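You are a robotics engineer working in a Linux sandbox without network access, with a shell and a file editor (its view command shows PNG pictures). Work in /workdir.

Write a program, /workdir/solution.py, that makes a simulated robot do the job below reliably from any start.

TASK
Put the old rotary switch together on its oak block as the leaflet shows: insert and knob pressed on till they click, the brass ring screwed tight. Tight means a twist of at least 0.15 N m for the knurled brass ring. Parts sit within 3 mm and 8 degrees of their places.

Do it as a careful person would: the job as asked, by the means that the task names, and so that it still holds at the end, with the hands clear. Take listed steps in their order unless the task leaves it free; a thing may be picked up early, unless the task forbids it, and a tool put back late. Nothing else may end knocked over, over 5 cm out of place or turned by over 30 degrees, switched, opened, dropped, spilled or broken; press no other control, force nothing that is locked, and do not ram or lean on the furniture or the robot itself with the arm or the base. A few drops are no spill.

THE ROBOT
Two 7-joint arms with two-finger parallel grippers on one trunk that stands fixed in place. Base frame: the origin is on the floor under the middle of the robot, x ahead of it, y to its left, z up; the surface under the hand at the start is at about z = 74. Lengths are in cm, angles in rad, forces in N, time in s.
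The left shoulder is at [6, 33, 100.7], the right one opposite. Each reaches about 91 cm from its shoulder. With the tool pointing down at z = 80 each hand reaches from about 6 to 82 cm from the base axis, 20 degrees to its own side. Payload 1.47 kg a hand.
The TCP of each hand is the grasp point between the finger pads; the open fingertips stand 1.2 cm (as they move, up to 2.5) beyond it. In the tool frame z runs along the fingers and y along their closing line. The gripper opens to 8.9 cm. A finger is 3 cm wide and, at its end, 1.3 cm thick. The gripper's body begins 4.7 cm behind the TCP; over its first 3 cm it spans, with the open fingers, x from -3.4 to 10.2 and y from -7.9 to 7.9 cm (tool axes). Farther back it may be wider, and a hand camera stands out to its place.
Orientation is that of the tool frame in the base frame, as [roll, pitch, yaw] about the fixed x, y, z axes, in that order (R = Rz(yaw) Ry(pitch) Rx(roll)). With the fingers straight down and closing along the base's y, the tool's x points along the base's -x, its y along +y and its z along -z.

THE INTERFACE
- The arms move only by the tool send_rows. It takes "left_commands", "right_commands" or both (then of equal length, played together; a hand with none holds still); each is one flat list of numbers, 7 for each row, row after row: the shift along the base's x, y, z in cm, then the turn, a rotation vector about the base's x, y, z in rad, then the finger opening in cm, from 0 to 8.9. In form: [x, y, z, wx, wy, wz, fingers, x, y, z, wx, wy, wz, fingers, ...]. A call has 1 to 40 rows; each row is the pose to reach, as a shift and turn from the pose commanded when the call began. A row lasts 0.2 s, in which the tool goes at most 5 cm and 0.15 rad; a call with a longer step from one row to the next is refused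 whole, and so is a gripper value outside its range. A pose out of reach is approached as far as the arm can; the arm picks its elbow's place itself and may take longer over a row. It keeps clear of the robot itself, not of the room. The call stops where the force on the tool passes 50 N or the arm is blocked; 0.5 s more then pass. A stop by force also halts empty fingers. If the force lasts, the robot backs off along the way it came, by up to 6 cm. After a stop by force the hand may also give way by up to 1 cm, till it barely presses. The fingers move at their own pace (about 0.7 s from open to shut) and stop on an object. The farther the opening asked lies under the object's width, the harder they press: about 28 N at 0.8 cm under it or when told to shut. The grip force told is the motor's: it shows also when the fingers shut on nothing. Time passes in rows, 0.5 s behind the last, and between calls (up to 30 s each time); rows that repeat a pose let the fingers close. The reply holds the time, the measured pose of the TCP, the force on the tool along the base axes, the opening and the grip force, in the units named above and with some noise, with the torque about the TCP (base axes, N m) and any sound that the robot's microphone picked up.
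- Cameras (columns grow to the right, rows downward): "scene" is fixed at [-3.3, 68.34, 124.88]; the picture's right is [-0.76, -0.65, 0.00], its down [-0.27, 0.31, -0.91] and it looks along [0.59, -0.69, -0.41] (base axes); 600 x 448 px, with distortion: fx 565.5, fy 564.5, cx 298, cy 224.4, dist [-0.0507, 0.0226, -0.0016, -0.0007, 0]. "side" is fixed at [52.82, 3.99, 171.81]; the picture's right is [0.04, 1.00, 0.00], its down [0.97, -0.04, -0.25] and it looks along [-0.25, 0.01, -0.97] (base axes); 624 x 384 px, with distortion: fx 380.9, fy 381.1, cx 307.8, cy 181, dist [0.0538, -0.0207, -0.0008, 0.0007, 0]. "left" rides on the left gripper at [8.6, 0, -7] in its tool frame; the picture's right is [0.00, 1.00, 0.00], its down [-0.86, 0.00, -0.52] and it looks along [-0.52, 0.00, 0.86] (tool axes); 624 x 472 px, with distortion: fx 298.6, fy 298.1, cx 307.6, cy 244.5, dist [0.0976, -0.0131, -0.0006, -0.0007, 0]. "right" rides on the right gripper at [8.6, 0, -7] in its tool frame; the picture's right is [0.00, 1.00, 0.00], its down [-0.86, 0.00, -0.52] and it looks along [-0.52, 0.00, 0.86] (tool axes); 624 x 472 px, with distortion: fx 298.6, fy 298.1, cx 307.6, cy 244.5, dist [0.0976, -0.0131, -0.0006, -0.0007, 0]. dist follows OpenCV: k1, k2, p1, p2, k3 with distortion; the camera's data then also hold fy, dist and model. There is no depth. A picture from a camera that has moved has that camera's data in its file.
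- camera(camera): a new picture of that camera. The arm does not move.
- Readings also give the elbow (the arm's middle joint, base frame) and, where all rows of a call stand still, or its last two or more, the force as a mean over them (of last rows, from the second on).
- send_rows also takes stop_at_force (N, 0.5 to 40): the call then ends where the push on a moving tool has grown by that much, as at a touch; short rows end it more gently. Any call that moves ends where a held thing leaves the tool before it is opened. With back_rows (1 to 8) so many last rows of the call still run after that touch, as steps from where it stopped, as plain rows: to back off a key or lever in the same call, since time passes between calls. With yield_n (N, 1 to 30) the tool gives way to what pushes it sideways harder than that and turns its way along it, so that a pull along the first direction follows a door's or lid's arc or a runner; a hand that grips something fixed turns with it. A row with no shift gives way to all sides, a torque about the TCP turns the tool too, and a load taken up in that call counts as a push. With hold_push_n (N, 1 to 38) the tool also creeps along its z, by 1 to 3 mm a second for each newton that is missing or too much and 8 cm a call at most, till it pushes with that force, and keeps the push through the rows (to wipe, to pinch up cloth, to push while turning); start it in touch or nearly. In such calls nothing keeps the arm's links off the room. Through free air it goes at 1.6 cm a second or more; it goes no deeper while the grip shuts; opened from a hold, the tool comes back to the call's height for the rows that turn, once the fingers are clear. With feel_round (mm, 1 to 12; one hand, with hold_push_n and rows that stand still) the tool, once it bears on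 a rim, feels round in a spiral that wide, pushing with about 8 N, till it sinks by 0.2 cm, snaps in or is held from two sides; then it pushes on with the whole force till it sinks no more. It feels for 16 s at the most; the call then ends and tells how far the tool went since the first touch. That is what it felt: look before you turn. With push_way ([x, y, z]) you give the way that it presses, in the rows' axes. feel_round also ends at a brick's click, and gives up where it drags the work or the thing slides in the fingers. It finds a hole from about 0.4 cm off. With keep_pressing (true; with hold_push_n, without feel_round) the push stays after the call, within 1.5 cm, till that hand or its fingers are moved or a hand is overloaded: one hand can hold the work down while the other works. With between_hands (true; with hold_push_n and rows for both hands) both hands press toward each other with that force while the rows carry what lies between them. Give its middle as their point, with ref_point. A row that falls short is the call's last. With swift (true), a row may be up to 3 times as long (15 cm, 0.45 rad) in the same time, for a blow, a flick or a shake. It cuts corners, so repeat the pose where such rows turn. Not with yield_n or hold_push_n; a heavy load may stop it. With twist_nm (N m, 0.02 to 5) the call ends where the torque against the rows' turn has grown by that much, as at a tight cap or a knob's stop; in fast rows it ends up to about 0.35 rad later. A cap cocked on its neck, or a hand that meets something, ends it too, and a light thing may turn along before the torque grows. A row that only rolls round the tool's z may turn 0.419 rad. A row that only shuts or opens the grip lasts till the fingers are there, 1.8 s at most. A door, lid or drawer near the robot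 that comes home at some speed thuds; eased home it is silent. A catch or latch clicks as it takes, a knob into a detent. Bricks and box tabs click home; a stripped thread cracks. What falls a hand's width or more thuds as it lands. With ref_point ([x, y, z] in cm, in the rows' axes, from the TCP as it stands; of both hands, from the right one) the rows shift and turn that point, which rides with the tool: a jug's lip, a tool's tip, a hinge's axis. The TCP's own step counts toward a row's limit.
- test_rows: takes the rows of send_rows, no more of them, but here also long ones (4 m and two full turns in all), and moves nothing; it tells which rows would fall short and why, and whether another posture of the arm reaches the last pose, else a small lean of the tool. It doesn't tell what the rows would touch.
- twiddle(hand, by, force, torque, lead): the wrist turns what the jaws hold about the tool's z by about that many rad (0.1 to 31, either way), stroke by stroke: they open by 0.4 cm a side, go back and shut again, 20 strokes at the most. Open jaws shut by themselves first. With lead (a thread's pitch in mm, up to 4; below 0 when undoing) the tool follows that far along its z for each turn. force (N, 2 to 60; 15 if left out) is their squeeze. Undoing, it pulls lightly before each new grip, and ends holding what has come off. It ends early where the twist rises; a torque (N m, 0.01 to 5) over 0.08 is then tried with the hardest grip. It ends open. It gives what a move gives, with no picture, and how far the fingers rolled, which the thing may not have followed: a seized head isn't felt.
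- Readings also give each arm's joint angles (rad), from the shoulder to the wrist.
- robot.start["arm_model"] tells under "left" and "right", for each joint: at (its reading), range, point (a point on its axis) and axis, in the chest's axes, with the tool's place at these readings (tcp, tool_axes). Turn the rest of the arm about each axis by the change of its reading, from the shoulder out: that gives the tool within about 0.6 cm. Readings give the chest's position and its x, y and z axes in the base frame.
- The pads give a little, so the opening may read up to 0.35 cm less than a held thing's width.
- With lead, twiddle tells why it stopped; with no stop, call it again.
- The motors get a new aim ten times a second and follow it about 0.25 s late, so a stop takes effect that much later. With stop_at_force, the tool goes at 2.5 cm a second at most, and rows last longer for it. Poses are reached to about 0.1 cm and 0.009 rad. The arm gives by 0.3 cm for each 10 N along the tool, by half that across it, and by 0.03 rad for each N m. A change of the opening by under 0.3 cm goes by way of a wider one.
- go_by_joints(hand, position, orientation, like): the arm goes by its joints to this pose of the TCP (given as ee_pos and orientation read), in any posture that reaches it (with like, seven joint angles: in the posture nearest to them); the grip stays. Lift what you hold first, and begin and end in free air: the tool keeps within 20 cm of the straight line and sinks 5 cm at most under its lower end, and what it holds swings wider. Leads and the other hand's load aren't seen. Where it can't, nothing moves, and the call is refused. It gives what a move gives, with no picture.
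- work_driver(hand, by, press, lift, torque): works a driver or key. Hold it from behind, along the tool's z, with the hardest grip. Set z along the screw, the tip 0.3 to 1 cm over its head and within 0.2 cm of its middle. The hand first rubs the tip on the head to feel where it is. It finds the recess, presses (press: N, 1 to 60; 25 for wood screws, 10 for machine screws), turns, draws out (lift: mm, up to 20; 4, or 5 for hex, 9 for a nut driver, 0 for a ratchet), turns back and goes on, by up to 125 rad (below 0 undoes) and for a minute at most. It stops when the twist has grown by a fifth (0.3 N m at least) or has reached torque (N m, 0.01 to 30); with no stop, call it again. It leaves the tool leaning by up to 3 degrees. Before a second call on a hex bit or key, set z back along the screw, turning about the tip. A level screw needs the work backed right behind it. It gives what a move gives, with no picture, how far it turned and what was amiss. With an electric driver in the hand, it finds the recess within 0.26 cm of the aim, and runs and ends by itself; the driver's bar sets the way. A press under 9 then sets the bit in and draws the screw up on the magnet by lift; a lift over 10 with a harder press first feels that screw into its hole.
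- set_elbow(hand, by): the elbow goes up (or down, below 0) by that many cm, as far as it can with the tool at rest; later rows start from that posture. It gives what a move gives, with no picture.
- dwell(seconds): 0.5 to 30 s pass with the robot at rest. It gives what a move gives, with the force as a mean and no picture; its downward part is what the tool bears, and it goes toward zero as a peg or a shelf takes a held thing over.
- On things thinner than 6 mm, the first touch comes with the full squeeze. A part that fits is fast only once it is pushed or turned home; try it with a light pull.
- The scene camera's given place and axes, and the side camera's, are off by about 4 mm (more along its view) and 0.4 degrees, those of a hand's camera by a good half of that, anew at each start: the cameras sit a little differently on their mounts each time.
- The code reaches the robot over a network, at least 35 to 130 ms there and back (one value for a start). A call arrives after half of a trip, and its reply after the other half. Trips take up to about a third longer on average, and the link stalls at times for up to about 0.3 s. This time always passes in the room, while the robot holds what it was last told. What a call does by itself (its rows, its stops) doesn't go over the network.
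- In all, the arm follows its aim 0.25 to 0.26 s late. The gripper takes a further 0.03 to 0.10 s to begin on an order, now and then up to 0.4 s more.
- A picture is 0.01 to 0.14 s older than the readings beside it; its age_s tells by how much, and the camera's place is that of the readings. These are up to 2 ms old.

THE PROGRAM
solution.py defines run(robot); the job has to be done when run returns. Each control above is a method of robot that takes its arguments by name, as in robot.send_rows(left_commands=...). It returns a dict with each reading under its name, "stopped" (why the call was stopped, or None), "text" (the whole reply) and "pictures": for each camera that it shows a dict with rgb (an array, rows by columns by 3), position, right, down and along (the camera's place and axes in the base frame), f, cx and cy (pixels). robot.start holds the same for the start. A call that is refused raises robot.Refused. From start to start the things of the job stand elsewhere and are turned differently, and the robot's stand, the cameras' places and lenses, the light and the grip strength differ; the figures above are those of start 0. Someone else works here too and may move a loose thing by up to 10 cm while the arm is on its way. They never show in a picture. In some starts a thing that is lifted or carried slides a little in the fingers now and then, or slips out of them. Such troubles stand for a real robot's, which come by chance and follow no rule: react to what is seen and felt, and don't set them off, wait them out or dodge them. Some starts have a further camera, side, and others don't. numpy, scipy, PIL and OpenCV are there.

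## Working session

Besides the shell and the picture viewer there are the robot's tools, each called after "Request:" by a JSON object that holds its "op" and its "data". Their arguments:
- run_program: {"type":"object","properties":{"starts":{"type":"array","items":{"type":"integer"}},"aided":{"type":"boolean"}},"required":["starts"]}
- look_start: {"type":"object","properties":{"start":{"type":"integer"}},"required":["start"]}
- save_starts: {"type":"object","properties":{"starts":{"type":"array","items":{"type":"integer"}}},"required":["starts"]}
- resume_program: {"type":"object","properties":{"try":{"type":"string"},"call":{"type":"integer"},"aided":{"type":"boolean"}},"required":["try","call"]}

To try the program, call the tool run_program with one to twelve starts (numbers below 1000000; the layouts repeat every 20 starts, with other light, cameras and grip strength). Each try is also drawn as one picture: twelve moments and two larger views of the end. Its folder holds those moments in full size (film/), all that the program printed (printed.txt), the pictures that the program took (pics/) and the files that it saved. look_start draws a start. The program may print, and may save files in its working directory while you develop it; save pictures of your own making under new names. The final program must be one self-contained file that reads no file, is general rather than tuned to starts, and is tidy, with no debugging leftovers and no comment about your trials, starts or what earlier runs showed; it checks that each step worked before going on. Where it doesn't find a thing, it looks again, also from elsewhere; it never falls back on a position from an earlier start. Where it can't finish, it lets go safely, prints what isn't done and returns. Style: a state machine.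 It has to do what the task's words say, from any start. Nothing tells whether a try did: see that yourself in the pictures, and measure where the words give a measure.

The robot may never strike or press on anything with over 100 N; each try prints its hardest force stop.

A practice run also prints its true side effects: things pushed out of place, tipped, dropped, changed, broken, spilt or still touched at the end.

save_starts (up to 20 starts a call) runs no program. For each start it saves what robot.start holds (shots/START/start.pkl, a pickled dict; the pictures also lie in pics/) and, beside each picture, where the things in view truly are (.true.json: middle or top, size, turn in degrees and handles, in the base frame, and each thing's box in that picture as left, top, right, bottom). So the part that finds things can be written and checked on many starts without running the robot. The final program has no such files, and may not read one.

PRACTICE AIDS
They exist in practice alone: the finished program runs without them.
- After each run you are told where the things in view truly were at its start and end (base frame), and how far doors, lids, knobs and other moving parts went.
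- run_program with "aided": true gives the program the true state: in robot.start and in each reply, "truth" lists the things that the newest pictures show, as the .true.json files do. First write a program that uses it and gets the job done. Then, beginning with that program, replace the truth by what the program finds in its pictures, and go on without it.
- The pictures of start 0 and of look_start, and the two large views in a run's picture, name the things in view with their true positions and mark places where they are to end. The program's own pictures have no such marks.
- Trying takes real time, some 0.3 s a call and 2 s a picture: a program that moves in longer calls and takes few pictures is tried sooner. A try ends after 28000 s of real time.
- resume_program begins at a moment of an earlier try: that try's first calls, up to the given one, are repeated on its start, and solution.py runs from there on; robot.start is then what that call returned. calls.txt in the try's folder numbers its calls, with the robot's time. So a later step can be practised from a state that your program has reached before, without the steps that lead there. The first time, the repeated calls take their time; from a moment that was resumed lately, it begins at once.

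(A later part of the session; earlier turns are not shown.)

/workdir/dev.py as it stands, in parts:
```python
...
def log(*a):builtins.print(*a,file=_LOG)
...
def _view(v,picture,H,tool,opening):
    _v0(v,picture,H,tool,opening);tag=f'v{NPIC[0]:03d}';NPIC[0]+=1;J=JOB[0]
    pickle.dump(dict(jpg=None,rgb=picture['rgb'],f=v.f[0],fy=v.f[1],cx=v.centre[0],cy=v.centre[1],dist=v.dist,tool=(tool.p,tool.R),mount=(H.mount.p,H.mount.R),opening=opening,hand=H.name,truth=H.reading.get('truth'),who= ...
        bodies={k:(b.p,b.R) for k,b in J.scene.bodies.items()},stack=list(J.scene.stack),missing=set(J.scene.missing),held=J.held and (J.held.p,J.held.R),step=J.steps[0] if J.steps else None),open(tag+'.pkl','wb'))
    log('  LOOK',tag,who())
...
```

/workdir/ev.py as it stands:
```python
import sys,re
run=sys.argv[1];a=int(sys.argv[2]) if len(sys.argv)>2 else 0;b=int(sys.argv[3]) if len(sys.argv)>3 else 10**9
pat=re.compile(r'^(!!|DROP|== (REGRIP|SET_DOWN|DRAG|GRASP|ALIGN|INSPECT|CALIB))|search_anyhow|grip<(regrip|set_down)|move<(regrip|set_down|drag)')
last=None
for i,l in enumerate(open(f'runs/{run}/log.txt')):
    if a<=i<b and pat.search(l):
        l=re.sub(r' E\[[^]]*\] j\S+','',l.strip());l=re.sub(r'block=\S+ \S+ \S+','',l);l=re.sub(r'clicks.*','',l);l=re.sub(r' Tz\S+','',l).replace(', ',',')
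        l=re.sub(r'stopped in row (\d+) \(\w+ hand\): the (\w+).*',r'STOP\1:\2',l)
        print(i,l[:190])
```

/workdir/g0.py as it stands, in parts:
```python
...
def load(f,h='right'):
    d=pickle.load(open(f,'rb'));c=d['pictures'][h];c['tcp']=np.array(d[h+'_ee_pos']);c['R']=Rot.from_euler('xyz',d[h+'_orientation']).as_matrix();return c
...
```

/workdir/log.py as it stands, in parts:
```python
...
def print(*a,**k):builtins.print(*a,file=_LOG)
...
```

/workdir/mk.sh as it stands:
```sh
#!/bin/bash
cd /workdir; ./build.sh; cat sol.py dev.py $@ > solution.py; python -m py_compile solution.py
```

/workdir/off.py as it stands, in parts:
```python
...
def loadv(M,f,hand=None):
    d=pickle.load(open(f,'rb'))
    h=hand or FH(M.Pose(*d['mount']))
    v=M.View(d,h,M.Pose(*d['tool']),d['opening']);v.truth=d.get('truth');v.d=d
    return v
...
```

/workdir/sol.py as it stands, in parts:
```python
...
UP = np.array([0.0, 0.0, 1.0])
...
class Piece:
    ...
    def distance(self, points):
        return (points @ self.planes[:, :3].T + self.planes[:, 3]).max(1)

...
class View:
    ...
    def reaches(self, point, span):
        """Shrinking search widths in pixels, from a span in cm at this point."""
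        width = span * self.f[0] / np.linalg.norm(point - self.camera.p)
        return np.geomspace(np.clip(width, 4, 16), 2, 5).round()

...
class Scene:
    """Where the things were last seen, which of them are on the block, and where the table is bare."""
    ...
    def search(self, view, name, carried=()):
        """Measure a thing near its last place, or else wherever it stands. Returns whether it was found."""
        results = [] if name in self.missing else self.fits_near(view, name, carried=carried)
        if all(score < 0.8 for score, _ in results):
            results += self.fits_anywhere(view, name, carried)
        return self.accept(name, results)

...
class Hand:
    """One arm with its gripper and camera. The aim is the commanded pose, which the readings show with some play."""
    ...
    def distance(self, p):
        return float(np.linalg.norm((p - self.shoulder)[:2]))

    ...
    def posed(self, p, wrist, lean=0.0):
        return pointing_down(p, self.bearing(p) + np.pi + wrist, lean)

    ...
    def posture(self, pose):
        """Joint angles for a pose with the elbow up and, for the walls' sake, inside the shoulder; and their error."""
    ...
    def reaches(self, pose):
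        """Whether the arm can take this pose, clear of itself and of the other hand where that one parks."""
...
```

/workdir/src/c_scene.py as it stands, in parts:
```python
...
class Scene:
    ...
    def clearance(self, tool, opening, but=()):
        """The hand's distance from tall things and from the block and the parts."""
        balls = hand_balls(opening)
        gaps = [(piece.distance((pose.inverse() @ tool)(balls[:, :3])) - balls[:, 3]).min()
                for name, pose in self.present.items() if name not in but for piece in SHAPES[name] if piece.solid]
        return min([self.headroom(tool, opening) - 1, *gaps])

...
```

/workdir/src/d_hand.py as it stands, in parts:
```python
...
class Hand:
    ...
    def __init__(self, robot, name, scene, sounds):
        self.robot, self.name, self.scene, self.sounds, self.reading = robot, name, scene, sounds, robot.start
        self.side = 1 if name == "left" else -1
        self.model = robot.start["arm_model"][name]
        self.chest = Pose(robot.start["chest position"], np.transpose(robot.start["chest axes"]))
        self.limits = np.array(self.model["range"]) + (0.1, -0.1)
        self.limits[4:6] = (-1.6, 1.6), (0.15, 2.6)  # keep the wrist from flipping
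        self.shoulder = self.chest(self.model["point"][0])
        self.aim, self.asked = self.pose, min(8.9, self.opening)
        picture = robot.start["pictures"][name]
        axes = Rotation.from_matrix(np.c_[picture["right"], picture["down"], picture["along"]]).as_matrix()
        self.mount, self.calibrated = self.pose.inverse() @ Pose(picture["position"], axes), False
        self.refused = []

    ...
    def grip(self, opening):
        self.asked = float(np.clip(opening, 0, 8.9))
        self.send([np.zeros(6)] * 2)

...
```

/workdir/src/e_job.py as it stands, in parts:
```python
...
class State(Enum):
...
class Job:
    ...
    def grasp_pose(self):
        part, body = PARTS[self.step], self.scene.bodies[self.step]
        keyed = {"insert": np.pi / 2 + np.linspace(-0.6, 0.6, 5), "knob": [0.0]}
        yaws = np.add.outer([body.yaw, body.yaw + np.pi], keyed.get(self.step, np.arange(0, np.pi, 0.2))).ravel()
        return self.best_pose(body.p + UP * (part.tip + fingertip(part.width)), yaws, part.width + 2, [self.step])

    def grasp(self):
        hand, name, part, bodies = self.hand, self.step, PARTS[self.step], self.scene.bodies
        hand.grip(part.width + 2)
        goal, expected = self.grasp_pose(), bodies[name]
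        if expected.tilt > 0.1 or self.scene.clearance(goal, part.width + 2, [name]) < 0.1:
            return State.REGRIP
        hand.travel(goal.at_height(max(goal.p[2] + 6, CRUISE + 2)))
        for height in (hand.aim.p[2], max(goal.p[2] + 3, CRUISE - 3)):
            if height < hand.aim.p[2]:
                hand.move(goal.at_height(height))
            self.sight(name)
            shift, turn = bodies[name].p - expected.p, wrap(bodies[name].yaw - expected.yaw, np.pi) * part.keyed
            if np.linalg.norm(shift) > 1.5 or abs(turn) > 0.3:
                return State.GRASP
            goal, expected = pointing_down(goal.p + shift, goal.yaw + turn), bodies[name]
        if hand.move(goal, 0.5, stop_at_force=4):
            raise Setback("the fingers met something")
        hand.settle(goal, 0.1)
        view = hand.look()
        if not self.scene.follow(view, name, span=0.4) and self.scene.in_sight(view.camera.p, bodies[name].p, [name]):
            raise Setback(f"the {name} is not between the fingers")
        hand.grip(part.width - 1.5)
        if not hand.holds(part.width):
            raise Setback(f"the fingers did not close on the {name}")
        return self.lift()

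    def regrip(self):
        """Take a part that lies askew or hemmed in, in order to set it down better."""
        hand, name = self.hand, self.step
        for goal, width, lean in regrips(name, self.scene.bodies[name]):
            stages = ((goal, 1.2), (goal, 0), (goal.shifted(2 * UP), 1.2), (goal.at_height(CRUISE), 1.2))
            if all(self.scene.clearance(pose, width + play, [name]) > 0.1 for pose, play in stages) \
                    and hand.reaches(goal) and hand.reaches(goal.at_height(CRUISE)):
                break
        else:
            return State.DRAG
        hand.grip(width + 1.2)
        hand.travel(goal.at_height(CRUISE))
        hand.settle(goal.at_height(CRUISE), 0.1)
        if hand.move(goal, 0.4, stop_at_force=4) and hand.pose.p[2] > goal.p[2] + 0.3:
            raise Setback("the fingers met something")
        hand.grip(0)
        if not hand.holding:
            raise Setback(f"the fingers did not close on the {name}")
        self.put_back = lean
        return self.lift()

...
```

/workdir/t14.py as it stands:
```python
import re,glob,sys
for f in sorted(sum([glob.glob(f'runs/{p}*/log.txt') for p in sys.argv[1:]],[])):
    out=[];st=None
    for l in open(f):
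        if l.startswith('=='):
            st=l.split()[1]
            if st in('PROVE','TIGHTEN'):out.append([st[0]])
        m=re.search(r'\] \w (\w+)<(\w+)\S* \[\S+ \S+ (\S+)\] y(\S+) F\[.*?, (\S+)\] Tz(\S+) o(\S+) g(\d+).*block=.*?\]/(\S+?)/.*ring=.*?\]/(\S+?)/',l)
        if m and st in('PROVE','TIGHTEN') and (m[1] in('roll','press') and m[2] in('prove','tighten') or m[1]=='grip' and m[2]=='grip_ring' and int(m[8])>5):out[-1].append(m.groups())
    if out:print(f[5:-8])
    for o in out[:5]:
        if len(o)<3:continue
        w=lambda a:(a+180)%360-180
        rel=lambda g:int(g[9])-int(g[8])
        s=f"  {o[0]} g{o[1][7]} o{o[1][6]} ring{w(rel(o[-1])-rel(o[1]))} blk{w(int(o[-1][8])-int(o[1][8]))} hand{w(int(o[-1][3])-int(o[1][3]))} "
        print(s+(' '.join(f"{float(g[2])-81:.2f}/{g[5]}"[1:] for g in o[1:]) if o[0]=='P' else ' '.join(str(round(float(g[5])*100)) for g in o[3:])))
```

Request:
{"op": "run_program", "data": {"starts": [202,206,208,209,129,212,213,214], "aided": true}}

```text
start 202: the program ran to its end; ended at 424 s after 281 calls; force stops 0; side effects: none; picture: runs/041_start202/film.png
truly, at the start (base frame, cm): oak switch block middle [51.5, 5.6, 75.5], turned 68.0 degrees; round switch cover middle [45.4, -19.7, 75.3], turned 96.0 degrees; porcelain switch insert middle [39.6, -7.5, 76.4], turned 20.0 degrees; knurled brass ring middle [50.5, 21.0, 74.4], turned -42.0 degrees; cream wing knob middle [37.7, 2.4, 75.2], turned -109.0 degrees; two-hole fuse cover middle [45.0, 46.0, 75.8], turned -8.0 degrees; porcelain fuse cap middle [59.0, 49.0, 75.6], turned 90.0 degrees; switch leaflet middle [77.4, -6.1, 87.3], turned -80.0 degrees
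truly, at the end (base frame, cm): oak switch block middle [51.8, 5.1, 75.5], turned 68.0 degrees; round switch cover middle [50.2, 1.1, 77.4], turned 25.0 degrees; porcelain switch insert middle [50.2, 1.1, 78.5], turned 68.0 degrees; knurled brass ring middle [50.2, 1.1, 79.2], turned 59.0 degrees; cream wing knob middle [50.2, 1.1, 81.0], turned -112.0 degrees; porcelain fuse cap middle [59.0, 49.0, 75.6], turned 90.0 degrees
The switch is put together.
sounds {'heard': 2, 'snap': 2} real 498 sim 424.1 pics 56

start 206: the program ran to its end; ended at 552 s after 357 calls; force stops 0; side effects: none; picture: runs/041_start206/film.png
truly, at the start (base frame, cm): oak switch block middle [40.6, -6.4, 75.5], turned 101.0 degrees; round switch cover middle [44.7, -26.3, 75.3], turned -176.0 degrees; porcelain switch insert middle [52.1, 5.0, 76.4], turned 90.0 degrees; knurled brass ring middle [51.7, -17.2, 74.4], turned 51.0 degrees; cream wing knob middle [53.0, -24.1, 75.2], turned -178.0 degrees; switch leaflet middle [69.2, -21.2, 87.3], turned -83.0 degrees; two-hole fuse cover middle [40.0, 41.0, 75.8], turned -8.0 degrees
truly, at the end (base frame, cm): oak switch block middle [40.8, -6.3, 75.5], turned 101.0 degrees; round switch cover middle [41.7, -10.5, 77.4], turned 116.0 degrees; porcelain switch insert middle [41.6, -10.5, 78.5], turned 100.0 degrees; knurled brass ring middle [41.6, -10.5, 79.2], turned 47.0 degrees; cream wing knob middle [41.6, -10.5, 81.0], turned 100.0 degrees; two-hole fuse cover middle [40.0, 41.0, 75.8], turned -8.0 degrees; porcelain fuse cap middle [54.0, 44.0, 75.6], turned 90.0 degrees
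knob: stopped in row 1 (right hand): the held thing left the tool; the commanded pose is now the measured one
knob: stopped (right hand): the held thing left the tool; the commanded pose is now the measured one
The switch is put together.
sounds {'heard': 2, 'snap': 2} real 626 sim 552.5 pics 73

start 208: the program ran to its end; ended at 594 s after 382 calls; force stops 0; side effects: none; picture: runs/041_start208/film.png
truly, at the start (base frame, cm): oak switch block middle [38.9, -19.6, 75.5], turned 52.0 degrees; round switch cover middle [46.6, 1.1, 75.3], turned 136.0 degrees; porcelain switch insert middle [38.3, 13.8, 76.4], turned -161.0 degrees; knurled brass ring middle [57.4, 21.6, 74.4], turned -32.0 degrees; cream wing knob middle [38.7, 0.2, 75.2], turned -114.0 degrees; switch leaflet middle [72.6, 8.3, 87.3], turned -87.0 degrees
truly, at the end (base frame, cm): oak switch block middle [39.1, -18.8, 75.5], turned 52.0 degrees; round switch cover middle [36.4, -22.2, 77.4], turned 29.0 degrees; porcelain switch insert middle [36.4, -22.2, 78.5], turned 51.0 degrees; knurled brass ring middle [36.4, -22.2, 79.2], turned -89.0 degrees; cream wing knob middle [36.4, -22.2, 81.0], turned -128.0 degrees; two-hole fuse cover middle [40.0, 61.0, 75.8], turned -8.0 degrees
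Not done: the ring's twist (only 0.09 N m was felt)
sounds {'heard': 2, 'snap': 2} real 696 sim 593.9 pics 70

start 209: the program ran to its end; ended at 404 s after 264 calls; force stops 0; side effects: none; picture: runs/041_start209/film.png
truly, at the start (base frame, cm): oak switch block middle [53.3, 4.1, 75.5], turned -139.0 degrees; round switch cover middle [39.1, -5.8, 75.3], turned -75.0 degrees; porcelain switch insert middle [37.2, 3.8, 76.4], turned 124.0 degrees; knurled brass ring middle [31.4, -11.6, 74.4], turned -177.0 degrees; cream wing knob middle [30.7, -0.3, 75.2], turned 97.0 degrees; switch leaflet middle [74.5, -8.2, 87.3], turned -95.0 degrees
truly, at the end (base frame, cm): oak switch block middle [53.8, 3.9, 75.5], turned -139.0 degrees; round switch cover middle [57.0, 6.7, 77.4], turned -145.0 degrees; porcelain switch insert middle [57.0, 6.7, 78.5], turned 40.0 degrees; knurled brass ring middle [57.0, 6.7, 79.2], turned -163.0 degrees; cream wing knob middle [57.0, 6.7, 81.0], turned -140.0 degrees; two-hole fuse cover middle [40.0, 51.0, 75.8], turned -8.0 degrees
The switch is put together.
sounds {'heard': 4, 'snap': 3, 'pop': 1} real 467 sim 403.6 pics 52

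start 129: the program ran to its end; ended at 596 s after 412 calls; force stops 0; side effects: none; picture: runs/041_start129/film.png
truly, at the start (base frame, cm): oak switch block middle [53.3, 4.1, 75.5], turned -139.0 degrees; round switch cover middle [39.1, -5.8, 75.3], turned -75.0 degrees; porcelain switch insert middle [37.2, 3.8, 76.4], turned 124.0 degrees; knurled brass ring middle [31.4, -11.6, 74.4], turned -177.0 degrees; cream wing knob middle [30.7, -0.3, 75.2], turned 97.0 degrees; switch leaflet middle [74.5, -8.2, 87.3], turned -95.0 degrees; two-hole fuse cover middle [40.0, 51.0, 75.8], turned -8.0 degrees; porcelain fuse cap middle [54.0, 54.0, 75.6], turned 90.0 degrees
truly, at the end (base frame, cm): oak switch block middle [53.5, 4.6, 75.5], turned -144.0 degrees; round switch cover middle [57.0, 7.1, 77.4], turned -148.0 degrees; porcelain switch insert middle [57.0, 7.2, 78.5], turned 36.0 degrees; knurled brass ring middle [57.0, 7.2, 79.2], turned 167.0 degrees; cream wing knob middle [57.0, 7.2, 81.0], turned 37.0 degrees; two-hole fuse cover middle [40.0, 51.0, 75.8], turned -8.0 degrees
cover: the cover is not between the fingers
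ring: stopped (left hand): the held thing left the tool; the commanded pose is now the measured one
Not done: the ring's twist (only 0.14 N m was felt)
sounds {'heard': 3, 'snap': 3, 'pop': 1} real 712 sim 595.8 pics 80

start 212: the program ran to its end; ended at 408 s after 256 calls; force stops 0; side effects: none; picture: runs/041_start212/film.png
truly, at the start (base frame, cm): oak switch block middle [41.3, -16.4, 75.5], turned 61.0 degrees; round switch cover middle [48.2, -33.2, 75.3], turned 60.0 degrees; porcelain switch insert middle [55.4, -13.4, 76.4], turned 7.0 degrees; knurled brass ring middle [58.0, -4.3, 74.4], turned -102.0 degrees; cream wing knob middle [52.2, -5.6, 75.2], turned 131.0 degrees; switch leaflet middle [75.0, -6.9, 87.3], turned -92.0 degrees
truly, at the end (base frame, cm): oak switch block middle [41.7, -16.4, 75.5], turned 60.0 degrees; round switch cover middle [39.5, -20.1, 77.4], turned 132.0 degrees; porcelain switch insert middle [39.5, -20.1, 78.5], turned -120.0 degrees; knurled brass ring middle [39.5, -20.1, 79.2], turned -31.0 degrees; cream wing knob middle [39.5, -20.1, 81.0], turned -120.0 degrees; two-hole fuse cover middle [45.0, 46.0, 75.8], turned -8.0 degrees
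knob: the knob is not in sight
The switch is put together.
sounds {'heard': 2, 'snap': 2} real 458 sim 407.6 pics 54

start 213: the program ran to its end; ended at 1367 s after 822 calls; force stops 0; side effects: none; picture: runs/041_start213/film.png
truly, at the start (base frame, cm): oak switch block middle [42.9, 10.8, 75.5], turned 121.0 degrees; round switch cover middle [34.2, -13.9, 75.3], turned -86.0 degrees; porcelain switch insert middle [56.1, 10.8, 76.4], turned -43.0 degrees; knurled brass ring middle [30.4, 11.0, 74.4], turned -23.0 degrees; cream wing knob middle [53.0, -13.3, 75.2], turned -33.0 degrees; switch leaflet middle [75.9, 9.2, 87.3], turned -76.0 degrees; two-hole fuse cover middle [40.0, 56.0, 75.8], turned -8.0 degrees
truly, at the end (base frame, cm): oak switch block middle [42.9, 10.9, 75.5], turned 121.0 degrees; round switch cover middle [49.5, 0.6, 75.3], turned 135.0 degrees; porcelain switch insert middle [45.1, 7.2, 78.5], turned 122.0 degrees; knurled brass ring middle [30.4, 11.0, 74.4], turned -23.0 degrees; cream wing knob middle [53.1, -13.6, 75.2], turned -27.0 degrees; two-hole fuse cover middle [40.0, 56.0, 75.8], turned -8.0 degrees; porcelain fuse cap middle [54.0, 59.0, 75.6], turned 90.0 degrees
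insert: stopped (left hand): the held thing left the tool; the commanded pose is now the measured one
cover: stopped (left hand): the held thing left the tool; the commanded pose is now the measured one
cover: stopped (left hand): the held thing left the tool; the commanded pose is now the measured one
cover: stopped (left hand): the held thing left the tool; the commanded pose is now the measured one
Not done: cover, ring, screw, knob, check
sounds {'heard': 1, 'snap': 1} real 1211 sim 1367.4 pics 122

start 214: the program ran to its end; ended at 490 s after 317 calls; force stops 0; side effects: none; picture: runs/041_start214/film.png
truly, at the start (base frame, cm): oak switch block middle [34.7, -40.1, 75.5], turned 1.0 degrees; round switch cover middle [27.9, -28.7, 75.3], turned 146.0 degrees; porcelain switch insert middle [32.1, 10.1, 76.4], turned 77.0 degrees; knurled brass ring middle [37.3, -10.4, 74.4], turned 154.0 degrees; cream wing knob middle [40.1, -19.0, 75.2], turned 10.0 degrees; switch leaflet middle [63.5, -16.6, 87.3], turned -75.0 degrees
truly, at the end (base frame, cm): oak switch block middle [34.7, -40.1, 75.5], turned 1.0 degrees; round switch cover middle [27.9, -28.7, 75.3], turned 146.0 degrees; porcelain switch insert middle [30.4, -40.2, 78.5], turned 1.0 degrees; knurled brass ring middle [37.3, -10.4, 74.4], turned 154.0 degrees; cream wing knob middle [40.1, -19.0, 75.2], turned 10.0 degrees; two-hole fuse cover middle [35.0, 41.0, 75.8], turned -8.0 degrees; slate fuse board middle [39.0, 62.0, 77.1], turned -92.0 degrees
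cover: out of reach
cover: out of reach
cover: out of reach
cover: out of reach
cover: out of reach
cover: out of reach
cover: out of reach
cover: out of reach
cover: out of reach
cover: out of reach
Not done: cover, ring, screw, knob, check
sounds {'heard': 1, 'snap': 1} real 491 sim 489.6 pics 61
```

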